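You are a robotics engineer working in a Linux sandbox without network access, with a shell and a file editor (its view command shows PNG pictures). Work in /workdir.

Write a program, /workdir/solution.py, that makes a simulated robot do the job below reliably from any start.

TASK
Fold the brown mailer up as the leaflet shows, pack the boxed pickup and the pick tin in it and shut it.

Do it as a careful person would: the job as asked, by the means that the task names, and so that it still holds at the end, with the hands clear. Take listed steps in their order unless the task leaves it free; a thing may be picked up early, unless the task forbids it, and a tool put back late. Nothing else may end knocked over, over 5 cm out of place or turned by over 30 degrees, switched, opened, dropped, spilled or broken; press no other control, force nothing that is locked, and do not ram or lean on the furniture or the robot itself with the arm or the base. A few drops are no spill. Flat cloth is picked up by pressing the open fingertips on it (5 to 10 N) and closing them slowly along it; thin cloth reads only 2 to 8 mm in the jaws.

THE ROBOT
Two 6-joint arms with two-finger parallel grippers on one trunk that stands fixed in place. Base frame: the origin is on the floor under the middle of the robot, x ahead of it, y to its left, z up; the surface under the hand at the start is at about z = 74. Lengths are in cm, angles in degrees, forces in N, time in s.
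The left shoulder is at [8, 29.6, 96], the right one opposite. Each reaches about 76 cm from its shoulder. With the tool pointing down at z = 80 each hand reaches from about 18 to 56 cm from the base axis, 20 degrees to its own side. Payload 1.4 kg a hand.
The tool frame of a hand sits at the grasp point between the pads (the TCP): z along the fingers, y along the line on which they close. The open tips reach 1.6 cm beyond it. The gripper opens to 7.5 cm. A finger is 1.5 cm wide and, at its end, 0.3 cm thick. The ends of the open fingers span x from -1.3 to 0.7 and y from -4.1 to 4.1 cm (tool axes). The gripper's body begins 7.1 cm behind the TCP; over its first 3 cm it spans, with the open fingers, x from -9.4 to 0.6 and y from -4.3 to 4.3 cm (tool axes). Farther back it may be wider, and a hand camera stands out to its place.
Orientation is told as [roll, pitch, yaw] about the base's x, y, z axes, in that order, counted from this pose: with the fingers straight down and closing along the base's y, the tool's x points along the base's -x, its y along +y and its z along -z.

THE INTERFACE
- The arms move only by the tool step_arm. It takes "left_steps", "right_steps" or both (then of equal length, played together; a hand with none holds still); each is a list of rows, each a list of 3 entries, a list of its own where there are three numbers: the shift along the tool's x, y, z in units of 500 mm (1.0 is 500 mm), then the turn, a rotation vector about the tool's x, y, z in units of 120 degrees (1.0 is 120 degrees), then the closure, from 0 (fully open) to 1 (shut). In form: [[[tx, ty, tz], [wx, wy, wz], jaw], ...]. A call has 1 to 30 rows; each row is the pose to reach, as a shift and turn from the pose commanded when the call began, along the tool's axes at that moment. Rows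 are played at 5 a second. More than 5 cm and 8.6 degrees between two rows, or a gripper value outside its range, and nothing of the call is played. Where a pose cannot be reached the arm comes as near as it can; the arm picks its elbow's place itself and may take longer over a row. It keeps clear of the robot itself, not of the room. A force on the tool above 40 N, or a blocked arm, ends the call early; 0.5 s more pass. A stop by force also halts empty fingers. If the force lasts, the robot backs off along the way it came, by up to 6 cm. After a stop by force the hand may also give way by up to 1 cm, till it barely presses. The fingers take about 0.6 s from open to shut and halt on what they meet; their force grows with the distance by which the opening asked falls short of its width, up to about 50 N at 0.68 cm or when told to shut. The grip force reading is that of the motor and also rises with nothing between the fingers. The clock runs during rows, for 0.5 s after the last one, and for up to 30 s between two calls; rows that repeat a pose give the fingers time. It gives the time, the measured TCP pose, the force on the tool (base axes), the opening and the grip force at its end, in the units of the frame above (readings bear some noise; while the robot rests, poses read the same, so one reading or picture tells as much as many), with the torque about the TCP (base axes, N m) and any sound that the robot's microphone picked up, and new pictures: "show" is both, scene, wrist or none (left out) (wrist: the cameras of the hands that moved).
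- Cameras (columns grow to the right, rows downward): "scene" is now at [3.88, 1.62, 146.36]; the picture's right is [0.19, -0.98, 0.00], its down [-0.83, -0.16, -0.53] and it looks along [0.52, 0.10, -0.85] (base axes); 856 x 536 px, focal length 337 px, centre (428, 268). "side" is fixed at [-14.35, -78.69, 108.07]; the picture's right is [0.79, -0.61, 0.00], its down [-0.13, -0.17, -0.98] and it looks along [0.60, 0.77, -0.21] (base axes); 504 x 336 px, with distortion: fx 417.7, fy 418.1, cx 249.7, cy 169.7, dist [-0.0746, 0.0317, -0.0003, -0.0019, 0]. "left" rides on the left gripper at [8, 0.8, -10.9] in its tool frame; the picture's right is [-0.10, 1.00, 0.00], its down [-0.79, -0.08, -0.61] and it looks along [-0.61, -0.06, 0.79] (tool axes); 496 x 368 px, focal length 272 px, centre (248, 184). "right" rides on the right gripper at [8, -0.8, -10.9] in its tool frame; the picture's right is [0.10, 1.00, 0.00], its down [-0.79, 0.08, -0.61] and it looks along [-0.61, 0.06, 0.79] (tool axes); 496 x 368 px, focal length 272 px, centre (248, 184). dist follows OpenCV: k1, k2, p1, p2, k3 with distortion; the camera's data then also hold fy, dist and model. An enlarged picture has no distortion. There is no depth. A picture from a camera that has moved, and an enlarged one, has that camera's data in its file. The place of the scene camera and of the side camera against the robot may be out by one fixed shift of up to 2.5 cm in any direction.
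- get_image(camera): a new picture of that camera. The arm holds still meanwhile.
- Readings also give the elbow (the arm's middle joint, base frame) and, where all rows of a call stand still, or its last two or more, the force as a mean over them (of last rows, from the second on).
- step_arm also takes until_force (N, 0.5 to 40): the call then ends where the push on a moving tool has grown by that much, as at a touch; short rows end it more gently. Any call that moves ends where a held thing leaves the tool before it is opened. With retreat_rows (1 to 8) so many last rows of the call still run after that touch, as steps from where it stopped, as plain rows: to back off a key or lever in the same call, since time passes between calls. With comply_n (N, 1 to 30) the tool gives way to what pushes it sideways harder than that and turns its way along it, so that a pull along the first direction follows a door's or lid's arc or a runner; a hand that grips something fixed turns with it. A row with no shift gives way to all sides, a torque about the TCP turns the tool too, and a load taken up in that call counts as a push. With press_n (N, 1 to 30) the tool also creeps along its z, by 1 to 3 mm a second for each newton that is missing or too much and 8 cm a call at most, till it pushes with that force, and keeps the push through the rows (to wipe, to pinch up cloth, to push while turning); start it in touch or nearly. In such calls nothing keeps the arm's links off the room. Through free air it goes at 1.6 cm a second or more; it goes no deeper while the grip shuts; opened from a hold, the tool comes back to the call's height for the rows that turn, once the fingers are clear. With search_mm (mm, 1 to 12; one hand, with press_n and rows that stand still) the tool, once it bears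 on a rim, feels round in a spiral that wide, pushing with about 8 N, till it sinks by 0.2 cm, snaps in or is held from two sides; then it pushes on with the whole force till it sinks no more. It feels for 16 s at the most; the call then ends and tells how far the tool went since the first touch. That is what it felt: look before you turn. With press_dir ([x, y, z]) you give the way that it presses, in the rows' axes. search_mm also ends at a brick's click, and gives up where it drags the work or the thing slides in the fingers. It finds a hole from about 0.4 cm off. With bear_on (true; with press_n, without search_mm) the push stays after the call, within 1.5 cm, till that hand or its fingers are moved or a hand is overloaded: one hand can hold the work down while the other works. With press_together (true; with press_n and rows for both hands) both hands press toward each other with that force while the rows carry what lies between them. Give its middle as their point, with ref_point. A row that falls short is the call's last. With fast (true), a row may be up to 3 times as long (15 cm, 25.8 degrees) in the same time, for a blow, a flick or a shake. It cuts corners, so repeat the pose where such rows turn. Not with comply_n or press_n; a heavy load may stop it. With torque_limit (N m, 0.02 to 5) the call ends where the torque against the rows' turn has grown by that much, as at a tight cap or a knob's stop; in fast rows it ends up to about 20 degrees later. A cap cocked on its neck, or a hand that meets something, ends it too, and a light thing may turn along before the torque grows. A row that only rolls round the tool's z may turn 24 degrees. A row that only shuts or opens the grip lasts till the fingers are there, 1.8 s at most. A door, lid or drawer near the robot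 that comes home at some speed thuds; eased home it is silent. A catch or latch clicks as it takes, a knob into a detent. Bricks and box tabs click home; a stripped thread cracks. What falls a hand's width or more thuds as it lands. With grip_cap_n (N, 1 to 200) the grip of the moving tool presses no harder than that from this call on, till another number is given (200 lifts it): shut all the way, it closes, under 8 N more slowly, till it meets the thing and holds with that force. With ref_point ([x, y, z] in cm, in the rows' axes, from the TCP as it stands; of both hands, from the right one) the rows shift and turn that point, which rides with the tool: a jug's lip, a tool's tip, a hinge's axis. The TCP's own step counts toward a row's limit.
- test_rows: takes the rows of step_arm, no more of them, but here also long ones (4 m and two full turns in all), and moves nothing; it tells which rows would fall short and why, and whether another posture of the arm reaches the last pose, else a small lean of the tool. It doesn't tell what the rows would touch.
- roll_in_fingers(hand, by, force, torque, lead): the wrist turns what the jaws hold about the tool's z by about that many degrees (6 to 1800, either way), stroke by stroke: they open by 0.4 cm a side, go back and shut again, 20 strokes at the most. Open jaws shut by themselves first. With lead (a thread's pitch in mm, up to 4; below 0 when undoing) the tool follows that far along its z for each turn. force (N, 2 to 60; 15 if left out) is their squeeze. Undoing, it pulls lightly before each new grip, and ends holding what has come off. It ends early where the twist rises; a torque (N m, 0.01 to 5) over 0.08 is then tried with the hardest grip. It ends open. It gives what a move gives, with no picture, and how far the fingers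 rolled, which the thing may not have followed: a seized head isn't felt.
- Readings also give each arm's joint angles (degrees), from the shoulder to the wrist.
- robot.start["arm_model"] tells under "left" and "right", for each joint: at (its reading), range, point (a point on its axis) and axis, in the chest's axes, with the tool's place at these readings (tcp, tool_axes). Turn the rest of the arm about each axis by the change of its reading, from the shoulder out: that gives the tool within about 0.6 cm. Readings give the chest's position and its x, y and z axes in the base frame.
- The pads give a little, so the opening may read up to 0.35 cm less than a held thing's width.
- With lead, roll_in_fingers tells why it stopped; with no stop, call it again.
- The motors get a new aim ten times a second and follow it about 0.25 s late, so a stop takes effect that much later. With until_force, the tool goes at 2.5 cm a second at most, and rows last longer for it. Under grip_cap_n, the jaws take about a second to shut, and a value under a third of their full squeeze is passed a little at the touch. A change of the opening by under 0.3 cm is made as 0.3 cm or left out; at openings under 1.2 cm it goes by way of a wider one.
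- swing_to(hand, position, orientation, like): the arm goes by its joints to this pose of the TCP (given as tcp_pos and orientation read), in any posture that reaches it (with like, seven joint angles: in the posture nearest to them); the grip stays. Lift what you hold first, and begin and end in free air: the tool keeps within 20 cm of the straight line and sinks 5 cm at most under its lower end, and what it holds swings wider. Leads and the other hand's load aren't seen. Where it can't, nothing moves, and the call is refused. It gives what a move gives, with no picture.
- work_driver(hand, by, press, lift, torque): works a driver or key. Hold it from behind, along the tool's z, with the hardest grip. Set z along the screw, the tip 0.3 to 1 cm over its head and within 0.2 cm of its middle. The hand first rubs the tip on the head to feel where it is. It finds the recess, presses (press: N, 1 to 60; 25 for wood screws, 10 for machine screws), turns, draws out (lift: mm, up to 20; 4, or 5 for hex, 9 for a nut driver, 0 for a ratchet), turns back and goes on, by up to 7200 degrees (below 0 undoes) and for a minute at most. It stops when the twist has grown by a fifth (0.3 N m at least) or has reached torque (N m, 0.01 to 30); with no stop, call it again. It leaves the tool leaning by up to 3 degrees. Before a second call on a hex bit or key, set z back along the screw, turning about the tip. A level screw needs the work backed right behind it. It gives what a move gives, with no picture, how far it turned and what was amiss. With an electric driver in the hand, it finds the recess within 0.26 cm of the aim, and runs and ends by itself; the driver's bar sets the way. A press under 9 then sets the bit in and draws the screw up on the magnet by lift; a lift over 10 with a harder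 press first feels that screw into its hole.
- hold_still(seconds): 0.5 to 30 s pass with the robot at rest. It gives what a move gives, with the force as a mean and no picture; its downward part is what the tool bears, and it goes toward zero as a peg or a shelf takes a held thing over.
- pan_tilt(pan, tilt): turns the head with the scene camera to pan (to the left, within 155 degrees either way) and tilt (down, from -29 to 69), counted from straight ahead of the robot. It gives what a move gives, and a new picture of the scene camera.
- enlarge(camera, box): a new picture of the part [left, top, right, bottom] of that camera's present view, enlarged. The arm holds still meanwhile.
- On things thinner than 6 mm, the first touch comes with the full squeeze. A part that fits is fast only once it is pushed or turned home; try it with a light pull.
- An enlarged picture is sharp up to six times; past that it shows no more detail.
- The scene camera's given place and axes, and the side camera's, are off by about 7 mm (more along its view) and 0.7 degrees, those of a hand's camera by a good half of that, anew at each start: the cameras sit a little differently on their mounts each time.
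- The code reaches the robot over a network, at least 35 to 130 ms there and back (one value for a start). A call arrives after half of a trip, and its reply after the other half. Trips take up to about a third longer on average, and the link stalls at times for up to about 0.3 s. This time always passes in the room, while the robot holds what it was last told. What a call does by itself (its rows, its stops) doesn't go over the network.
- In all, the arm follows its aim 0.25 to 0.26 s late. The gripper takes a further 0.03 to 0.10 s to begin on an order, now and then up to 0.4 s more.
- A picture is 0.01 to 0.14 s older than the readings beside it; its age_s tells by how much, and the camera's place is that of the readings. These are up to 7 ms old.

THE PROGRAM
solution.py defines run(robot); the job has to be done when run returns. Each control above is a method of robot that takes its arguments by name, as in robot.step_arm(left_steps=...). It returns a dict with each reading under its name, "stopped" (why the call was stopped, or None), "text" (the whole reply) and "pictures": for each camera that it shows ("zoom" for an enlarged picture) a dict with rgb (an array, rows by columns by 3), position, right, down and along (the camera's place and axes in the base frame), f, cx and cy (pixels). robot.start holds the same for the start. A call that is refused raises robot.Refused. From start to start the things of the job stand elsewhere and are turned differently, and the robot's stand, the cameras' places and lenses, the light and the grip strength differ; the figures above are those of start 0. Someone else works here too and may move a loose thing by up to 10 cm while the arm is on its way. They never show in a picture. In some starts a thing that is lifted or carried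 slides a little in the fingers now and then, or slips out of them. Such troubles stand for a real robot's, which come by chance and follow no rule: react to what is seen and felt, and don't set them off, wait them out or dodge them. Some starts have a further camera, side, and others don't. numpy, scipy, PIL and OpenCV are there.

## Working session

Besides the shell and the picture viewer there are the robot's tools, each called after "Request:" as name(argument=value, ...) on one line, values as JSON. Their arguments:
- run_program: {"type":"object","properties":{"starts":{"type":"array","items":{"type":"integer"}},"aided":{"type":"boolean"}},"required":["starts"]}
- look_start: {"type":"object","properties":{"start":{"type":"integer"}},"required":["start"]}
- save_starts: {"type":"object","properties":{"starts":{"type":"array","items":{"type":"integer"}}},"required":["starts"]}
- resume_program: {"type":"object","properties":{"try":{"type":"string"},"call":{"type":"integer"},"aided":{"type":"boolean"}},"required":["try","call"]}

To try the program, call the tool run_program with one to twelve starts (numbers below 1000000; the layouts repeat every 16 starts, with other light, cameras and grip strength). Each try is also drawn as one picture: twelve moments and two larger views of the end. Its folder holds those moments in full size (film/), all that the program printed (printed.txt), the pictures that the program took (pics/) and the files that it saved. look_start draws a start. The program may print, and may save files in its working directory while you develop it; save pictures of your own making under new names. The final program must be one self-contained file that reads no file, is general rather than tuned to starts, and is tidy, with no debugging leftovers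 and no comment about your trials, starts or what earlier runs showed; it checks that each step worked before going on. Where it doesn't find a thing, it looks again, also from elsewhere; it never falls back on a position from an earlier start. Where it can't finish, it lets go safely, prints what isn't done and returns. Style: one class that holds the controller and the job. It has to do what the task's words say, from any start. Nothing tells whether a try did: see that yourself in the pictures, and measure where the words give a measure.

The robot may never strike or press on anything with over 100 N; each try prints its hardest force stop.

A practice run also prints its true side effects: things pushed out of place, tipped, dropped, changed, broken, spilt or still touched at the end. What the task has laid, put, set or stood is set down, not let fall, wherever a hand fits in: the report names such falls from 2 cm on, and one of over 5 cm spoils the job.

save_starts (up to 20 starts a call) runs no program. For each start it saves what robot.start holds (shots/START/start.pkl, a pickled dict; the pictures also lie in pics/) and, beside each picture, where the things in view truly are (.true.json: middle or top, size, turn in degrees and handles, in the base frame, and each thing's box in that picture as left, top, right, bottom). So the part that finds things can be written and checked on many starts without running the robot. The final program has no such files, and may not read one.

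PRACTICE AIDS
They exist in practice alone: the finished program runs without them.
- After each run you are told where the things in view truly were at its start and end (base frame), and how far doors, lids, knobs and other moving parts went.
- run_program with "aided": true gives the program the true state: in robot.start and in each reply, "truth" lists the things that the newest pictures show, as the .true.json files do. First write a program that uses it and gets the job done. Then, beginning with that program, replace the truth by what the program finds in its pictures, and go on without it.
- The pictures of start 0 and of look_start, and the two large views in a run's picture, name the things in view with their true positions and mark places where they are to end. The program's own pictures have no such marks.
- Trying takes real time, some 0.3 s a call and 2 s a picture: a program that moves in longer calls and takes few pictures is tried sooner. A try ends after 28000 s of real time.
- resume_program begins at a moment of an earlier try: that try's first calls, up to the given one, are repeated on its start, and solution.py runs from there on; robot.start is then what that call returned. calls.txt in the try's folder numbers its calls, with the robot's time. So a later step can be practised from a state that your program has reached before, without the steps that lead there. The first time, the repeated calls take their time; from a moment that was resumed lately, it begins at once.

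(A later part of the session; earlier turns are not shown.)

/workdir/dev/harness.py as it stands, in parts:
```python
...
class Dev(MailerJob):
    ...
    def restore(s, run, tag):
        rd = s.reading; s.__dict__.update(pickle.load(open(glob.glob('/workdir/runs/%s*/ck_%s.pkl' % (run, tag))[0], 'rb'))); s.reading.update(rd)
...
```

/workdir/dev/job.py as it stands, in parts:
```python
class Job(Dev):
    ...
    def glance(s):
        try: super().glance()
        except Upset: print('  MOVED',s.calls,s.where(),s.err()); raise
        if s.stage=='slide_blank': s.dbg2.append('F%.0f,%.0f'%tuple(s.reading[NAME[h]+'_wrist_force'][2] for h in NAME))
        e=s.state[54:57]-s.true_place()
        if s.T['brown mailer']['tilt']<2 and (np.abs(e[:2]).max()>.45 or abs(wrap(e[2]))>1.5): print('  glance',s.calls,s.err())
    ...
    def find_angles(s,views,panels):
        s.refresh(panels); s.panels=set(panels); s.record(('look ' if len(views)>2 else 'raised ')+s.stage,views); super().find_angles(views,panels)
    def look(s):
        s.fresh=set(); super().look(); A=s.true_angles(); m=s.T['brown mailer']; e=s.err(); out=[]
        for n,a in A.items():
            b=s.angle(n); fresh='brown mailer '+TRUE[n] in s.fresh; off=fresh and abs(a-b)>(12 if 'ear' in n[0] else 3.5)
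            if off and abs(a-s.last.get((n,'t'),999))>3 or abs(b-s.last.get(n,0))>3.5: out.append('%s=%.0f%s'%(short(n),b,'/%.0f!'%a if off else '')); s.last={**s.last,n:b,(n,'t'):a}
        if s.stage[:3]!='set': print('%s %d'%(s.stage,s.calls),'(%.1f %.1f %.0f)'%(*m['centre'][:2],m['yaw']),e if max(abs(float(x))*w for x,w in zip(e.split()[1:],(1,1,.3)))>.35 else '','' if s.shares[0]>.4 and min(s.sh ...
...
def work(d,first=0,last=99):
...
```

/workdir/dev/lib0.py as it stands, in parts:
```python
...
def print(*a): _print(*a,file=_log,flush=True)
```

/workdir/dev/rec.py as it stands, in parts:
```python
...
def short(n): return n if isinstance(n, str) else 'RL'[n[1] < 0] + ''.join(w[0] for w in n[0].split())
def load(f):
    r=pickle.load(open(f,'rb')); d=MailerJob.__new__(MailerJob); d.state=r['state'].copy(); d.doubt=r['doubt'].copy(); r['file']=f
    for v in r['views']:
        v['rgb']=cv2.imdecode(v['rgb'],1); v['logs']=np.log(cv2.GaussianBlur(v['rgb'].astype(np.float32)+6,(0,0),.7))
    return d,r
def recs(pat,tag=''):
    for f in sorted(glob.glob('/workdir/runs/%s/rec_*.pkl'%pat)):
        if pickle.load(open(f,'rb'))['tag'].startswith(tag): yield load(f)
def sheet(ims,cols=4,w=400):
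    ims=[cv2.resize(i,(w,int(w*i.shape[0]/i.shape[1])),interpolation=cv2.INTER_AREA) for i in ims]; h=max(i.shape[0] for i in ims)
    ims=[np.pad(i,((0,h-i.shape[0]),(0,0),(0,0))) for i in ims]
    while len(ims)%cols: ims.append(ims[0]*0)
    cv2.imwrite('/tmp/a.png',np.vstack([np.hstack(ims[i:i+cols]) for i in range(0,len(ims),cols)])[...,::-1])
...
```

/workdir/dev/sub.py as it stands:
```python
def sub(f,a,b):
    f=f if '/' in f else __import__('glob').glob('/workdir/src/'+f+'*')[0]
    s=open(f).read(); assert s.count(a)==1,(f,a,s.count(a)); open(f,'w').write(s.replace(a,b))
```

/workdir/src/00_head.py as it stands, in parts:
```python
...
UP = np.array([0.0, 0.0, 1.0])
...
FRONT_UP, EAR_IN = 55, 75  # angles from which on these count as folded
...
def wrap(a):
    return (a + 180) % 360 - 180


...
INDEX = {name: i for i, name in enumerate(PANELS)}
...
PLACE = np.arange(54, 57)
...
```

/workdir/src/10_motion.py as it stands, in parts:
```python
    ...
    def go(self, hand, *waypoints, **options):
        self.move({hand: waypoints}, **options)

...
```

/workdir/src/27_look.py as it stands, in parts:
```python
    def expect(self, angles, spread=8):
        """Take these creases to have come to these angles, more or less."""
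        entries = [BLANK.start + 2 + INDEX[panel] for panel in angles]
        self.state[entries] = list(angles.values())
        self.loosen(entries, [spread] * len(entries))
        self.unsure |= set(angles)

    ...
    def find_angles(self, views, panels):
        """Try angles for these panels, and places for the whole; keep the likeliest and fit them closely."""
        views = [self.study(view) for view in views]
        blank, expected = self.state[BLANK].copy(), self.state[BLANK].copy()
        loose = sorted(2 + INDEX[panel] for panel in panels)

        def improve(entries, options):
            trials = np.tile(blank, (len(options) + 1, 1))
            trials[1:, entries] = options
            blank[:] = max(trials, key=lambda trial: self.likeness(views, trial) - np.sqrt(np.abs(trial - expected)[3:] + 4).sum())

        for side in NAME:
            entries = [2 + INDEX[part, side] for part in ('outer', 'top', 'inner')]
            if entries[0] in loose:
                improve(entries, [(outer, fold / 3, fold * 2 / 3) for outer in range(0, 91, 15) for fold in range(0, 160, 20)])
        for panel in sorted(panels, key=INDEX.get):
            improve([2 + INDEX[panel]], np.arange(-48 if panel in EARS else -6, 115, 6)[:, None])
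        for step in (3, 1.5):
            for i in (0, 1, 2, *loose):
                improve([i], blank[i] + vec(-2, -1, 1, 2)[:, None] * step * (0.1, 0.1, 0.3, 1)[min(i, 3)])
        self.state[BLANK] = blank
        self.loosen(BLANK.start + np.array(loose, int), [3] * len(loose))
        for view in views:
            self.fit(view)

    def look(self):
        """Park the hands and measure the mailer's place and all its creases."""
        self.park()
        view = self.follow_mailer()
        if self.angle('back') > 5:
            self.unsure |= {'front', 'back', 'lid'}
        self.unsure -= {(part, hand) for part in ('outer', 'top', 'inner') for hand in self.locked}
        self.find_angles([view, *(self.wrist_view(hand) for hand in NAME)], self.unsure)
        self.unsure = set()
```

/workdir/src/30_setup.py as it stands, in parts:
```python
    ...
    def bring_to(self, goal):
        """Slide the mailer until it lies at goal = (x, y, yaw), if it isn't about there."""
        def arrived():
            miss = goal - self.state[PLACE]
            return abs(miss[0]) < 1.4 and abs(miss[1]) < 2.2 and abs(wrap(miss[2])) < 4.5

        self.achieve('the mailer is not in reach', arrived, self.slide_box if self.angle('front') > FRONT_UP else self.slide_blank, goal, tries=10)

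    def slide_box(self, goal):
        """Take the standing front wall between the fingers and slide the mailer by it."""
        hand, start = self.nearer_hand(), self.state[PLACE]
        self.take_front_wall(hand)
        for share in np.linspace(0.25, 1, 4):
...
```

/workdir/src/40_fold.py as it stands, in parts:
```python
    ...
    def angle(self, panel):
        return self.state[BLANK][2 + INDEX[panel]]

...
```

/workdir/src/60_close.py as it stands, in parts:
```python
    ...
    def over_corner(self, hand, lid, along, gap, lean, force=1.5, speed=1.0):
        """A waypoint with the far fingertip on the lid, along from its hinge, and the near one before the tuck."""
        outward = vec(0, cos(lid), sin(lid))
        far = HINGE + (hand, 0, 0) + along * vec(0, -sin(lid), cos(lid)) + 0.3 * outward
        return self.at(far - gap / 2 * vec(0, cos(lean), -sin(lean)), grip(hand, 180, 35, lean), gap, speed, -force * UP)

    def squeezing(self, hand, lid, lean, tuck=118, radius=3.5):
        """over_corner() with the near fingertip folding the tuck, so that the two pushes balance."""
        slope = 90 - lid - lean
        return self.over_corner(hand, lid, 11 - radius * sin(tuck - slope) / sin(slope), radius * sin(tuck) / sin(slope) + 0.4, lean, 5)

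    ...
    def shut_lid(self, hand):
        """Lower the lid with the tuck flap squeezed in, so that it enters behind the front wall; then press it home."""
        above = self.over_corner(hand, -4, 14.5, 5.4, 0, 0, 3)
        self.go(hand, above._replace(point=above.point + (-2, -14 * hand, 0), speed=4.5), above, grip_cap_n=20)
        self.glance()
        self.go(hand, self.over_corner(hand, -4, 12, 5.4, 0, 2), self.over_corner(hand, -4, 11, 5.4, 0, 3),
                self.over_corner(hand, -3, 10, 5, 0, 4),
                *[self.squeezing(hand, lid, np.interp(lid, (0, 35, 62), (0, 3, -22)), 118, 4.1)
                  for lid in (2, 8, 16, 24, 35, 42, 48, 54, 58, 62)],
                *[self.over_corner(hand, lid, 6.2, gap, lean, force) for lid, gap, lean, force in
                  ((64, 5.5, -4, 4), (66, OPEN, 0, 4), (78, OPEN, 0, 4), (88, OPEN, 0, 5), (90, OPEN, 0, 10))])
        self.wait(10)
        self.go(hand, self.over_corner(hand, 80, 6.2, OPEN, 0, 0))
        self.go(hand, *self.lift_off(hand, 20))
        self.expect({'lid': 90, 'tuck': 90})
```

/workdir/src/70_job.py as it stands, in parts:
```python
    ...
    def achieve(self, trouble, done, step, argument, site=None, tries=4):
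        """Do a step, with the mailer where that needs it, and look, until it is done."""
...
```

```bash
cd /workdir; cat > /tmp/s7.py <<'E'
exec(open('/workdir/dev/rec.py').read())
d,r=list(recs('116_start31','look'))[-1]
ims=[v['rgb'] for v in r['views']]
ims+= [cv2.imread(f)[...,::-1] for f in sorted(glob.glob('/workdir/runs/116_start31/film/*'))[-3:]]
print(r['angles']['lid'],r['angles']['tuck'],r['fresh'])
sheet(ims,3,400)
E
python3 /tmp/s7.py; ls runs/116_start31/film | tr '\n' ' '
```

```text
12.3 42.4 [('front ear', 1), ('back ear', 1), ('wing', 1), ('outer', 1), ('top', 1), ('inner', 1), ('front ear', -1), ('back ear', -1), ('wing', -1), ('outer', -1), ('top', -1), ('inner', -1)]
00_0s.png 01_37s.png 02_77s.png 03_111s.png 04_160s.png 05_226s.png 06_368s.png 07_521s.png 08_685s.png 09_809s.png 10_952s.png 11_1100s.png 
```

View /tmp/a.png

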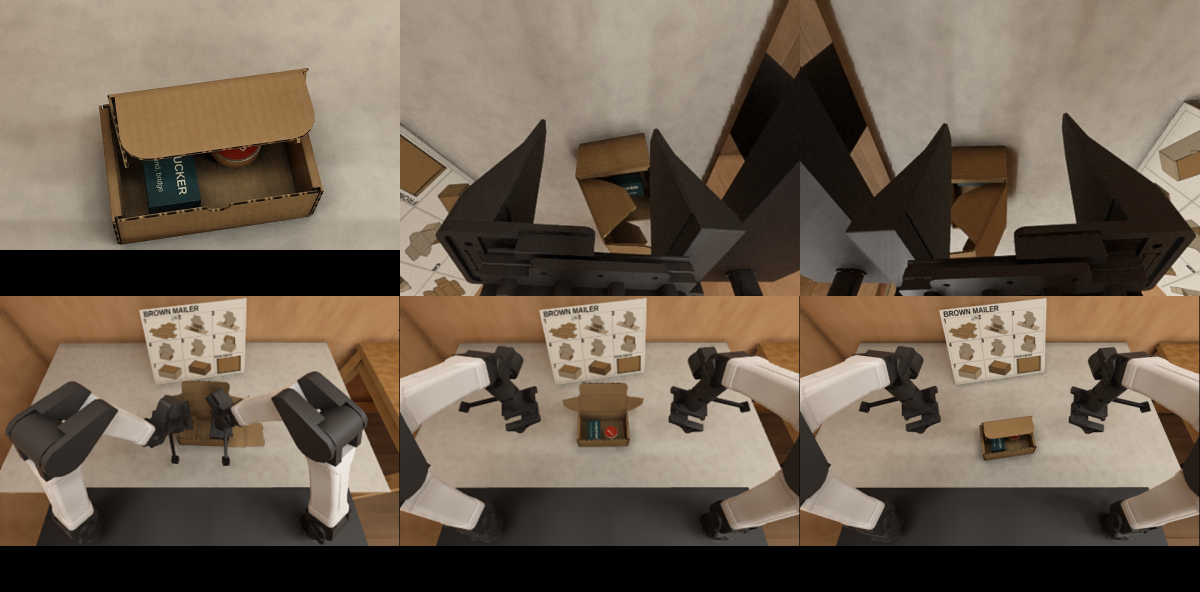

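```bash
cd /workdir; cat > /tmp/e.py <<'E'
exec(open('/workdir/dev/sub.py').read())
sub('27','''        for panel in sorted(panels, key=INDEX.get):
''','''        if {'lid', 'tuck'} <= set(panels):
            improve([2 + INDEX['lid'], 2 + INDEX['tuck']], [(lid, tuck) for lid in range(0, 91, 10) for tuck in range(60, 106, 15)])
        for panel in sorted(panels, key=INDEX.get):
''')
sub('27','''        self.unsure -= {(part, hand) for part in ('outer', 'top', 'inner') for hand in self.locked}
''','''        for hand in self.locked:
            self.unsure -= {'front', 'back', ('outer', hand), ('top', hand), ('inner', hand)}
''')
sub('60','''        above = self.over_corner(hand, -4, 14.5, 5.4, 0, 0, 3)
        self.go(hand, above._replace(point=above.point + (-2, -14 * hand, 0), speed=4.5), above, grip_cap_n=20)
        self.glance()
        self.go(hand, self.over_corner(hand, -4, 12, 5.4, 0, 2), self.over_corner(hand, -4, 11, 5.4, 0, 3),
                self.over_corner(hand, -3, 10, 5, 0, 4),
                *[self.squeezing(hand, lid, np.interp(lid, (0, 35, 62), (0, 3, -22)), 118, 4.1)
                  for lid in (2, 8, 16, 24, 35, 42, 48, 54, 58, 62)],
''','''        first = min(self.angle('lid'), 54) - 6
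        entry = [self.over_corner(hand, first, along, gap, -first / 2, force)
                 for along, gap, force in ((12, 5.4, 2), (11, 5.4, 3), (10, 5, 4))]
        above = entry[0]._replace(point=entry[0].point + 2.5 * UP, speed=3, force=(0, 0, 0))
        self.go(hand, above._replace(point=above.point + (-2, -14 * hand, 0), speed=4.5), above, grip_cap_n=20)
        self.glance()
        self.go(hand, *entry,
                *[self.squeezing(hand, lid) for lid in (2, 8, 16, 24, 35, 42, 48, 54, 58, 62) if lid >= first],
''')
sub('60','''    def squeezing(self, hand, lid, lean, tuck=118, radius=3.5):
        """over_corner() with the near fingertip folding the tuck, so that the two pushes balance."""
''','''    def squeezing(self, hand, lid, tuck=118, radius=4.1):
        """over_corner() with the near fingertip folding the tuck, so that the two pushes balance."""
        lean = np.interp(lid, (0, 35, 62), (0, 3, -22))
''')
E
python3 /tmp/e.py; sed -n '/def shut_lid/,$p' src/60_close.py; grep -h "fold_wingL\|fold_tuck" runs/11[12]*/log.txt | cut -c1-150
```

```text
    def shut_lid(self, hand):
        """Lower the lid with the tuck flap squeezed in, so that it enters behind the front wall; then press it home."""
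        first = min(self.angle('lid'), 54) - 6
        entry = [self.over_corner(hand, first, along, gap, -first / 2, force)
                 for along, gap, force in ((12, 5.4, 2), (11, 5.4, 3), (10, 5, 4))]
        above = entry[0]._replace(point=entry[0].point + 2.5 * UP, speed=3, force=(0, 0, 0))
        self.go(hand, above._replace(point=above.point + (-2, -14 * hand, 0), speed=4.5), above, grip_cap_n=20)
        self.glance()
        self.go(hand, *entry,
                *[self.squeezing(hand, lid) for lid in (2, 8, 16, 24, 35, 42, 48, 54, 58, 62) if lid >= first],
                *[self.over_corner(hand, lid, 6.2, gap, lean, force) for lid, gap, lean, force in
                  ((64, 5.5, -4, 4), (66, OPEN, 0, 4), (78, OPEN, 0, 4), (88, OPEN, 0, 5), (90, OPEN, 0, 10))])
        self.wait(10)
        self.go(hand, self.over_corner(hand, 80, 6.2, OPEN, 0, 0))
        self.go(hand, *self.lift_off(hand, 20))
        self.expect({'lid': 90, 'tuck': 90})
fold_tuckR 562 (38.4 0.2 -92)    tuck=70
fold_wingL 592 (38.3 0.3 -92)    Lw=104/98!
fold_tuckR 453 (39.5 0.1 -90)    tuck=76
fold_wingL 483 (39.1 0.1 -90)    Lw=108/103!
fold_tuckR 450 (38.2 0.1 -88)    tuck=75
fold_wingL 480 (38.1 0.0 -88)    Lw=106
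fold_tuckR 433 (38.6 -0.7 -90)    tuck=73
fold_wingL 463 (38.4 -0.8 -90)    Lw=109/101!
fold_tuckR 464 (39.0 -0.9 -88)    tuck=76
fold_wingL 494 (38.8 -0.9 -87)    Lw=103
fold_tuckR 515 (39.1 -1.5 -91)    tuck=75
fold_wingL 545 (39.0 -1.5 -91)    Lw=108/102!
fold_tuckR 448 (38.1 0.8 -87)    tuck=75
fold_wingL 478 (37.9 0.8 -87)  fit [0.8 0.4 0. ]  Lw=107/103!
fold_tuckR 449 (38.8 -0.7 -87)    tuck=76
fold_wingL 479 (38.6 -0.7 -86)    Lw=102
fold_tuckR 546 (39.3 -1.0 -89)    tuck=73
fold_wingL 576 (39.0 -0.9 -88)  fit [0.8 0.4 0. ]  Lw=104/97!
```

```bash
cd /workdir; python3 - <<'E'
exec(open('/workdir/dev/sub.py').read())
sub('60','gap, -first / 2, force)','gap, min(0, -first / 2), force)')
E
cat > /tmp/s8.py <<'E'
exec(open('/workdir/dev/rec.py').read())
from multiprocessing import Pool
def one(a):
    run,f=a; d,r=load(f); ck=pickle.load(open(glob.glob('/workdir/runs/%s/ck_*.pkl'%run)[0],'rb')); d.support,d.clearing=ck['support'],ck['clearing']
    P=set(r['panels'])-{'front','back'}; d.find_angles(r['views'],P)
    return run[4:]+' '+r['tag'][5:14]+' '+' '.join('%s=%.0f/%.0f'%(short(n),d.angle(n),r['angles'][n]) for n in ('lid','tuck'))
jobs=[]
for run in sorted(glob.glob('/workdir/runs/11[126]*')):
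    for f in sorted(glob.glob(run+'/rec_*.pkl')):
        t=pickle.load(open(f,'rb'))['tag']
        if t.startswith(('look fold_tuck','look shut')) or '116' in run and t.startswith('look'): jobs.append((run[14:],f))
print(*Pool(4).map(one,jobs),sep=' | ')
E
python3 /tmp/s8.py
```

```text
start1 fold_tuck lid=1/0 tuck=70/73 | start1 shut_lidR lid=94/91 tuck=90/88 | start10 fold_tuck lid=3/2 tuck=76/79 | start10 shut_lidR lid=95/91 tuck=90/88 | start5 fold_tuck lid=3/2 tuck=75/78 | start5 shut_lidR lid=94/91 tuck=86/88 | start9 fold_tuck lid=2/1 tuck=72/76 | start9 shut_lidR lid=94/91 tuck=90/88 | start18 fold_tuck lid=3/2 tuck=75/78 | start18 shut_lidR lid=94/91 tuck=90/89 | start20 fold_tuck lid=2/1 tuck=75/78 | start20 shut_lidR lid=95/91 tuck=96/88 | start29 fold_tuck lid=3/2 tuck=75/78 | start29 shut_lidR lid=99/91 tuck=90/88 | start30 fold_tuck lid=2/1 tuck=76/79 | start30 shut_lidR lid=94/91 tuck=84/88 | start31 fold_tuck lid=3/0 tuck=72/75 | start31 shut_lidR lid=99/91 tuck=90/88 | start31 fold_wing lid=25/12 tuck=60/42
```

```bash
cd /workdir; cat > dev/r.py <<'E'
def run(robot):
    d=Job(robot); d.restore('116_start31','bad'); d.side=1; d.expect({'lid':90,'tuck':90}); d.expect({'back':89,'front':89},1); d.look(); d.give_up=2; work(d,17,17); d.look()
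E
dev/mk r
```

```text
(no output)
```

Request:
resume_program(try="116_start31", call=15, aided=true)

```text
start 31: the program ran to its end; ended at 26 s after 17 calls; force stops 0; side effects: none; picture: runs/117_start31/film.png
truly, at the start (base frame, cm): brown mailer middle [36.2, -11.0, 74.1], turned 11.0 degrees; boxed pickup middle [54.3, 31.9, 75.3], turned -128.0 degrees; brown mailer inside top [36.2, -10.6, 74.3], turned 11.0 degrees; pick tin middle [38.4, -35.0, 74.8], turned 35.0 degrees; brown mailer front wall middle [37.9, -19.9, 74.1], turned to 0.0 degrees (shut 90.0, open 0.0); brown mailer left front ear middle [26.6, -21.9, 74.1], turned to -0.0 degrees (shut 90.0, open 0.0); brown mailer right front ear middle [49.2, -17.6, 74.1], turned to -0.0 degrees (shut 90.0, open 0.0); brown mailer left outer wall middle [23.7, -13.4, 74.1], turned to -0.0 degrees (shut 90.0, open 0.0); brown mailer left wall top middle [20.0, -14.1, 74.1], turned to -0.0 degrees (shut 90.0, open 0.0); brown mailer right outer wall middle [48.8, -8.6, 74.1], turned to -0.0 degrees (shut 90.0, open 0.0); brown mailer left inner wall middle [16.3, -14.8, 74.1], turned to -0.0 degrees (shut 90.0, open 0.0); brown mailer back wall middle [34.5, -2.0, 74.1], turned to -0.0 degrees (shut 90.0, open 0.0); brown mailer right wall top middle [52.5, -7.8, 74.1], turned to 0.0 degrees (shut 90.0, open 0.0); brown mailer left back ear middle [23.3, -4.3, 74.1], turned to 0.0 degrees (shut 90.0, open 0.0); brown mailer right inner wall middle [56.2, -7.2, 74.1], turned to 0.0 degrees (shut 90.0, open 0.0); brown mailer right back ear middle [45.9, 0.0, 74.1], turned to 0.0 degrees (shut 90.0, open 0.0)
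truly, at the end (base frame, cm): brown mailer middle [36.2, -11.0, 74.1], turned 11.0 degrees; boxed pickup middle [54.3, 31.9, 75.3], turned -128.0 degrees; brown mailer inside top [36.2, -10.6, 74.3], turned 11.0 degrees; pick tin middle [38.4, -35.0, 74.8], turned 35.0 degrees; brown mailer right lid wing middle [43.4, 8.8, 74.1], turned to 0.0 degrees (shut 90.0, open 0.0); brown mailer tuck flap middle [31.3, 15.2, 74.1], turned to -0.0 degrees (shut 90.0, open 0.0); brown mailer lid middle [32.9, 6.8, 74.1], turned to -0.0 degrees (shut 90.0, open 0.0); brown mailer right back ear middle [45.9, 0.0, 74.1], turned to 0.0 degrees (shut 90.0, open 0.0); brown mailer front wall middle [37.9, -19.9, 74.1], turned to 0.0 degrees (shut 90.0, open 0.0); brown mailer back wall middle [34.5, -2.0, 74.1], turned to -0.0 degrees (shut 90.0, open 0.0); brown mailer left lid wing middle [22.3, 4.7, 74.1], turned to 0.0 degrees (shut 90.0, open 0.0); brown mailer left front ear middle [26.6, -21.9, 74.1], turned to -0.0 degrees (shut 90.0, open 0.0); brown mailer right front ear middle [49.2, -17.6, 74.1], turned to -0.0 degrees (shut 90.0, open 0.0); brown mailer right outer wall middle [48.8, -8.6, 74.1], turned to -0.0 degrees (shut 90.0, open 0.0); brown mailer right wall top middle [52.5, -7.8, 74.1], turned to 0.0 degrees (shut 90.0, open 0.0); brown mailer left back ear middle [23.3, -4.3, 74.1], turned to 0.0 degrees (shut 90.0, open 0.0)
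truly, parts that move: brown mailer front wall turns from 90 (shut) to 0 (open) degrees: 0 at the start, 0 to 0 on the way, 0 at the end; brown mailer left front ear turns from 90 (shut) to 0 (open) degrees: -0 at the start, -0 to -0 on the way, -0 at the end; brown mailer right front ear turns from 90 (shut) to 0 (open) degrees: -0 at the start, -0 to -0 on the way, -0 at the end; brown mailer left outer wall turns from 90 (shut) to 0 (open) degrees: -0 at the start, -0 to -0 on the way, -0 at the end; brown mailer left wall top turns from 90 (shut) to 0 (open) degrees: -0 at the start, -0 to -0 on the way, -0 at the end; brown mailer right outer wall turns from 90 (shut) to 0 (open) degrees: -0 at the start, -0 to -0 on the way, -0 at the end; brown mailer left inner wall turns from 90 (shut) to 0 (open) degrees: -0 at the start, -0 to -0 on the way, -0 at the end; brown mailer back wall turns from 90 (shut) to 0 (open) degrees: -0 at the start, -0 to -0 on the way, -0 at the end
```

```bash
cd /workdir; dev/l 1; tail -2 runs/116*/calls.txt
```

```text
== runs/117_start31
fold_wingL 599 (36.2 -11.0 11) err 9.2 -0.0 14.7 fit [0. 0. 0.]  front=89/0! back=89/-0! lid=105/-0! tuck=39/-0! Rbe=91/0! Rw=112/0! Lfe=93/-0! Lbe=89/0! Lw=104/0! Lo=90/-0! Lt=86/-0! Li=95/-0!
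fold_wingL 608 (36.2 -11.0 11) err -4.9 17.5 -136.5 fit [0. 0. 0.]  lid=99/-0! Rfe=95/-0! Ro=90/-0! Rt=86/0!
590 1099.6 s enlarge
591 1099.7 s enlarge
```

Request:
resume_program(try="116_start31", call=591, aided=true)

```text
start 31: the program ran to its end; ended at 1296 s after 167 calls; force stops 0; side effects: none; picture: runs/118_start31/film.png
truly, at the start (base frame, cm): brown mailer middle [36.2, -11.0, 74.1], turned 11.0 degrees; boxed pickup middle [54.3, 31.9, 75.3], turned -128.0 degrees; brown mailer inside top [36.2, -10.6, 74.3], turned 11.0 degrees; pick tin middle [38.4, -35.0, 74.8], turned 35.0 degrees; brown mailer front wall middle [37.9, -19.9, 74.1], turned to 0.0 degrees (shut 90.0, open 0.0); brown mailer left front ear middle [26.6, -21.9, 74.1], turned to -0.0 degrees (shut 90.0, open 0.0); brown mailer right front ear middle [49.2, -17.6, 74.1], turned to -0.0 degrees (shut 90.0, open 0.0); brown mailer left outer wall middle [23.7, -13.4, 74.1], turned to -0.0 degrees (shut 90.0, open 0.0); brown mailer left wall top middle [20.0, -14.1, 74.1], turned to -0.0 degrees (shut 90.0, open 0.0); brown mailer right outer wall middle [48.8, -8.6, 74.1], turned to -0.0 degrees (shut 90.0, open 0.0); brown mailer left inner wall middle [16.3, -14.8, 74.1], turned to -0.0 degrees (shut 90.0, open 0.0); brown mailer back wall middle [34.5, -2.0, 74.1], turned to -0.0 degrees (shut 90.0, open 0.0); brown mailer right wall top middle [52.5, -7.8, 74.1], turned to 0.0 degrees (shut 90.0, open 0.0); brown mailer left back ear middle [23.3, -4.3, 74.1], turned to 0.0 degrees (shut 90.0, open 0.0); brown mailer right inner wall middle [56.2, -7.2, 74.1], turned to 0.0 degrees (shut 90.0, open 0.0); brown mailer right back ear middle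 [45.9, 0.0, 74.1], turned to 0.0 degrees (shut 90.0, open 0.0)
truly, at the end (base frame, cm): brown mailer middle [61.9, 6.0, 74.1], turned -19.0 degrees; boxed pickup middle [58.3, 7.4, 75.6], turned -111.0 degrees; brown mailer inside top [62.0, 6.4, 74.3], turned -19.0 degrees; pick tin middle [68.0, 5.8, 75.1], turned 109.0 degrees; brown mailer left lid wing middle [54.8, 9.7, 85.0], turned to 96.7 degrees (shut 90.0, open 0.0); brown mailer left wall top middle [53.4, 9.0, 81.1], turned to 84.3 degrees (shut 90.0, open 0.0); brown mailer left outer wall middle [53.1, 9.1, 77.6], turned to 89.6 degrees (shut 90.0, open 0.0); brown mailer left inner wall middle [53.7, 8.9, 77.7], turned to 95.1 degrees (shut 90.0, open 0.0); brown mailer lid middle [63.1, 9.3, 86.1], turned to 24.7 degrees (shut 90.0, open 0.0); brown mailer back wall middle [63.8, 11.4, 77.6], turned to 89.3 degrees (shut 90.0, open 0.0); brown mailer tuck flap middle [61.3, 4.3, 91.2], turned to 64.0 degrees (shut 90.0, open 0.0); brown mailer front wall middle [60.0, 0.7, 77.6], turned to 90.5 degrees (shut 90.0, open 0.0); brown mailer right lid wing middle [69.7, 4.6, 85.0], turned to 99.1 degrees (shut 90.0, open 0.0); brown mailer right wall top middle [70.4, 3.0, 81.1], turned to 86.7 degrees (shut 90.0, open 0.0); brown mailer right inner wall middle [70.1, 3.2, 77.7], turned to 92.7 degrees (shut 90.0, open 0.0); brown mailer right outer wall middle [70.7, 2.9, 77.6], turned to 89.6 degrees (shut 90.0, open 0.0)
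truly, parts that move: brown mailer front wall turns from 90 (shut) to 0 (open) degrees: 0 at the start, 0 to 91.1 on the way, 90.5 at the end; brown mailer left front ear turns from 90 (shut) to 0 (open) degrees: -0 at the start, -0 to 89.5 on the way, 89.5 at the end; brown mailer right front ear turns from 90 (shut) to 0 (open) degrees: -0 at the start, -0 to 89.5 on the way, 89.5 at the end; brown mailer left outer wall turns from 90 (shut) to 0 (open) degrees: -0 at the start, -0 to 89.6 on the way, 89.6 at the end; brown mailer left wall top turns from 90 (shut) to 0 (open) degrees: -0 at the start, -0 to 84.3 on the way, 84.3 at the end; brown mailer right outer wall turns from 90 (shut) to 0 (open) degrees: -0 at the start, -0 to 89.9 on the way, 89.6 at the end; brown mailer left inner wall turns from 90 (shut) to 0 (open) degrees: -0 at the start, -0 to 96.3 on the way, 95.1 at the end; brown mailer back wall turns from 90 (shut) to 0 (open) degrees: -0 at the start, -0 to 90.1 on the way, 89.3 at the end
```

```bash
cd /workdir; dev/l 1
```

```text
== runs/118_start31
fold_wingL 597 (35.0 -2.1 -81)    back=90 lid=24 tuck=60
  glance 599 err -1.1 -0.4 -4.2
slide_box 612 (42.4 0.4 -70)    tuck=60/75!
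  glance 614 err -0.8 -0.7 -2.5
slide_box 629 (44.3 1.5 -63)   
slide_box 647 (46.9 3.4 -53)   
  glance 649 err -3.5 3.2 -14.7
slide_box 664 (52.4 0.4 -38)    lid=31
slide_box 682 (49.7 2.8 -42)   
  MOVED 684 glance:1780 err -4.2 2.8 -15.8
  upset the mailer has moved w 7.49 3.46
slide_box 694 (54.5 0.1 -26)   
slide_box 711 (54.8 1.0 -25)   
slide_box 729 (55.5 2.3 -23)   
  glance 731 err -4.6 1.5 -18.9
slide_box 746 (61.7 1.9 -3) err -0.0 -0.3 178.5   lid=98/32!
  MOVED 748 glance:1780 err -0.3 -4.5 -164.5
  upset the mailer has moved w 3.5 7.49
slide_box 758 (61.9 6.0 -19) err 0.1 -0.0 179.8   lid=90/25! tuck=60/64!
NOT DONE the mailer is not in reach
```

```bash
cd /workdir; python3 - <<'E'
exec(open('/workdir/dev/sub.py').read())
sub('30','''        """Slide the mailer until it lies at goal = (x, y, yaw), if it isn't about there."""
        def arrived():
            miss = goal - self.state[PLACE]
            return abs(miss[0]) < 1.4 and abs(miss[1]) < 2.2 and abs(wrap(miss[2])) < 4.5

        self.achieve('the mailer is not in reach', arrived, self.slide_box if self.angle('front') > FRONT_UP else self.slide_blank, goal, tries=10)
''','''        """Slide the mailer until it lies at goal = (x, y, yaw), if it isn't about there.
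        Under a lowered lid there is nothing to take it by."""
        def arrived():
            miss = goal - self.state[PLACE]
            return abs(miss[0]) < 1.4 and abs(miss[1]) < 2.2 and abs(wrap(miss[2])) < 4.5

        if self.angle('front') <= FRONT_UP:
            self.achieve('the mailer is not in reach', arrived, self.slide_blank, goal, tries=10)
        elif self.angle('tuck') < 30 or self.angle('lid') < 12:
            self.achieve('the mailer is not in reach', arrived, self.slide_box, goal, tries=5)
''')
E
dev/mk r
```

```text
(no output)
```

Request:
resume_program(try="116_start31", call=591, aided=true)

```text
start 31: the program ran to its end; ended at 1142 s after 28 calls; force stops 0; side effects: none; picture: runs/119_start31/film.png
truly, at the start (base frame, cm): brown mailer middle [36.2, -11.0, 74.1], turned 11.0 degrees; boxed pickup middle [54.3, 31.9, 75.3], turned -128.0 degrees; brown mailer inside top [36.2, -10.6, 74.3], turned 11.0 degrees; pick tin middle [38.4, -35.0, 74.8], turned 35.0 degrees; brown mailer front wall middle [37.9, -19.9, 74.1], turned to 0.0 degrees (shut 90.0, open 0.0); brown mailer left front ear middle [26.6, -21.9, 74.1], turned to -0.0 degrees (shut 90.0, open 0.0); brown mailer right front ear middle [49.2, -17.6, 74.1], turned to -0.0 degrees (shut 90.0, open 0.0); brown mailer left outer wall middle [23.7, -13.4, 74.1], turned to -0.0 degrees (shut 90.0, open 0.0); brown mailer left wall top middle [20.0, -14.1, 74.1], turned to -0.0 degrees (shut 90.0, open 0.0); brown mailer right outer wall middle [48.8, -8.6, 74.1], turned to -0.0 degrees (shut 90.0, open 0.0); brown mailer left inner wall middle [16.3, -14.8, 74.1], turned to -0.0 degrees (shut 90.0, open 0.0); brown mailer back wall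 middle [34.5, -2.0, 74.1], turned to -0.0 degrees (shut 90.0, open 0.0); brown mailer right wall top middle [52.5, -7.8, 74.1], turned to 0.0 degrees (shut 90.0, open 0.0); brown mailer left back ear middle [23.3, -4.3, 74.1], turned to 0.0 degrees (shut 90.0, open 0.0); brown mailer right inner wall middle [56.2, -7.2, 74.1], turned to 0.0 degrees (shut 90.0, open 0.0); brown mailer right back ear middle [45.9, 0.0, 74.1], turned to 0.0 degrees (shut 90.0, open 0.0)
truly, at the end (base frame, cm): brown mailer middle [35.3, -2.1, 74.1], turned -81.0 degrees; boxed pickup middle [35.7, 1.6, 75.6], turned -171.0 degrees; brown mailer left wall top middle [33.8, 6.8, 81.1], turned to 83.1 degrees (shut 90.0, open 0.0); brown mailer right wall top middle [36.8, -11.0, 81.1], turned to 87.3 degrees (shut 90.0, open 0.0); brown mailer right front ear middle [33.7, -11.6, 77.5], turned to 89.5 degrees (shut 90.0, open 0.0); brown mailer left outer wall middle [33.8, 7.1, 77.6], turned to 89.6 degrees (shut 90.0, open 0.0); brown mailer right outer wall middle [36.9, -11.4, 77.6], turned to 89.6 degrees (shut 90.0, open 0.0); brown mailer left inner wall middle [33.9, 6.4, 77.7], turned to 96.2 degrees (shut 90.0, open 0.0); brown mailer right inner wall middle [36.8, -10.7, 77.7], turned to 92.1 degrees (shut 90.0, open 0.0); brown mailer left front ear middle [30.7, 6.2, 77.5], turned to 89.5 degrees (shut 90.0, open 0.0); brown mailer left lid wing middle [34.2, 5.7, 78.3], turned to 96.2 degrees (shut 90.0, open 0.0); brown mailer right lid wing middle [36.8, -9.8, 78.3], turned to 100.0 degrees (shut 90.0, open 0.0); brown mailer lid middle [35.4, -2.1, 80.8], turned to 91.3 degrees (shut 90.0, open 0.0); brown mailer front wall middle [29.7, -3.1, 77.6], turned to 89.3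 degrees (shut 90.0, open 0.0); brown mailer tuck flap middle [30.0, -3.0, 77.5], turned to 88.3 degrees (shut 90.0, open 0.0); brown mailer back wall middle [40.8, -1.2, 77.6], turned to 91.1 degrees (shut 90.0, open 0.0)
truly, parts that move: brown mailer front wall turns from 90 (shut) to 0 (open) degrees: 0 at the start, 0 to 89.3 on the way, 89.3 at the end; brown mailer left front ear turns from 90 (shut) to 0 (open) degrees: -0 at the start, -0 to 89.5 on the way, 89.5 at the end; brown mailer right front ear turns from 90 (shut) to 0 (open) degrees: -0 at the start, -0 to 89.5 on the way, 89.5 at the end; brown mailer left outer wall turns from 90 (shut) to 0 (open) degrees: -0 at the start, -0 to 89.6 on the way, 89.6 at the end; brown mailer left wall top turns from 90 (shut) to 0 (open) degrees: -0 at the start, -0 to 83.1 on the way, 83.1 at the end; brown mailer right outer wall turns from 90 (shut) to 0 (open) degrees: -0 at the start, -0 to 89.6 on the way, 89.6 at the end; brown mailer left inner wall turns from 90 (shut) to 0 (open) degrees: -0 at the start, -0 to 96.2 on the way, 96.2 at the end; brown mailer back wall turns from 90 (shut) to 0 (open) degrees: -0 at the start, -0 to 91.1 on the way, 91.1 at the end
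```

```bash
cd /workdir; dev/l 1
```

```text
== runs/119_start31
fold_wingL 598 (35.0 -2.1 -81)    back=90 lid=24 tuck=60
shut_lidR 612 (35.3 -2.1 -81)    lid=94 tuck=83
shut_lidR 619 (35.3 -2.1 -81)   
```

```bash
cd /workdir; cp -r src old/src_119; dev/mk full
```

```text
(no output)
```

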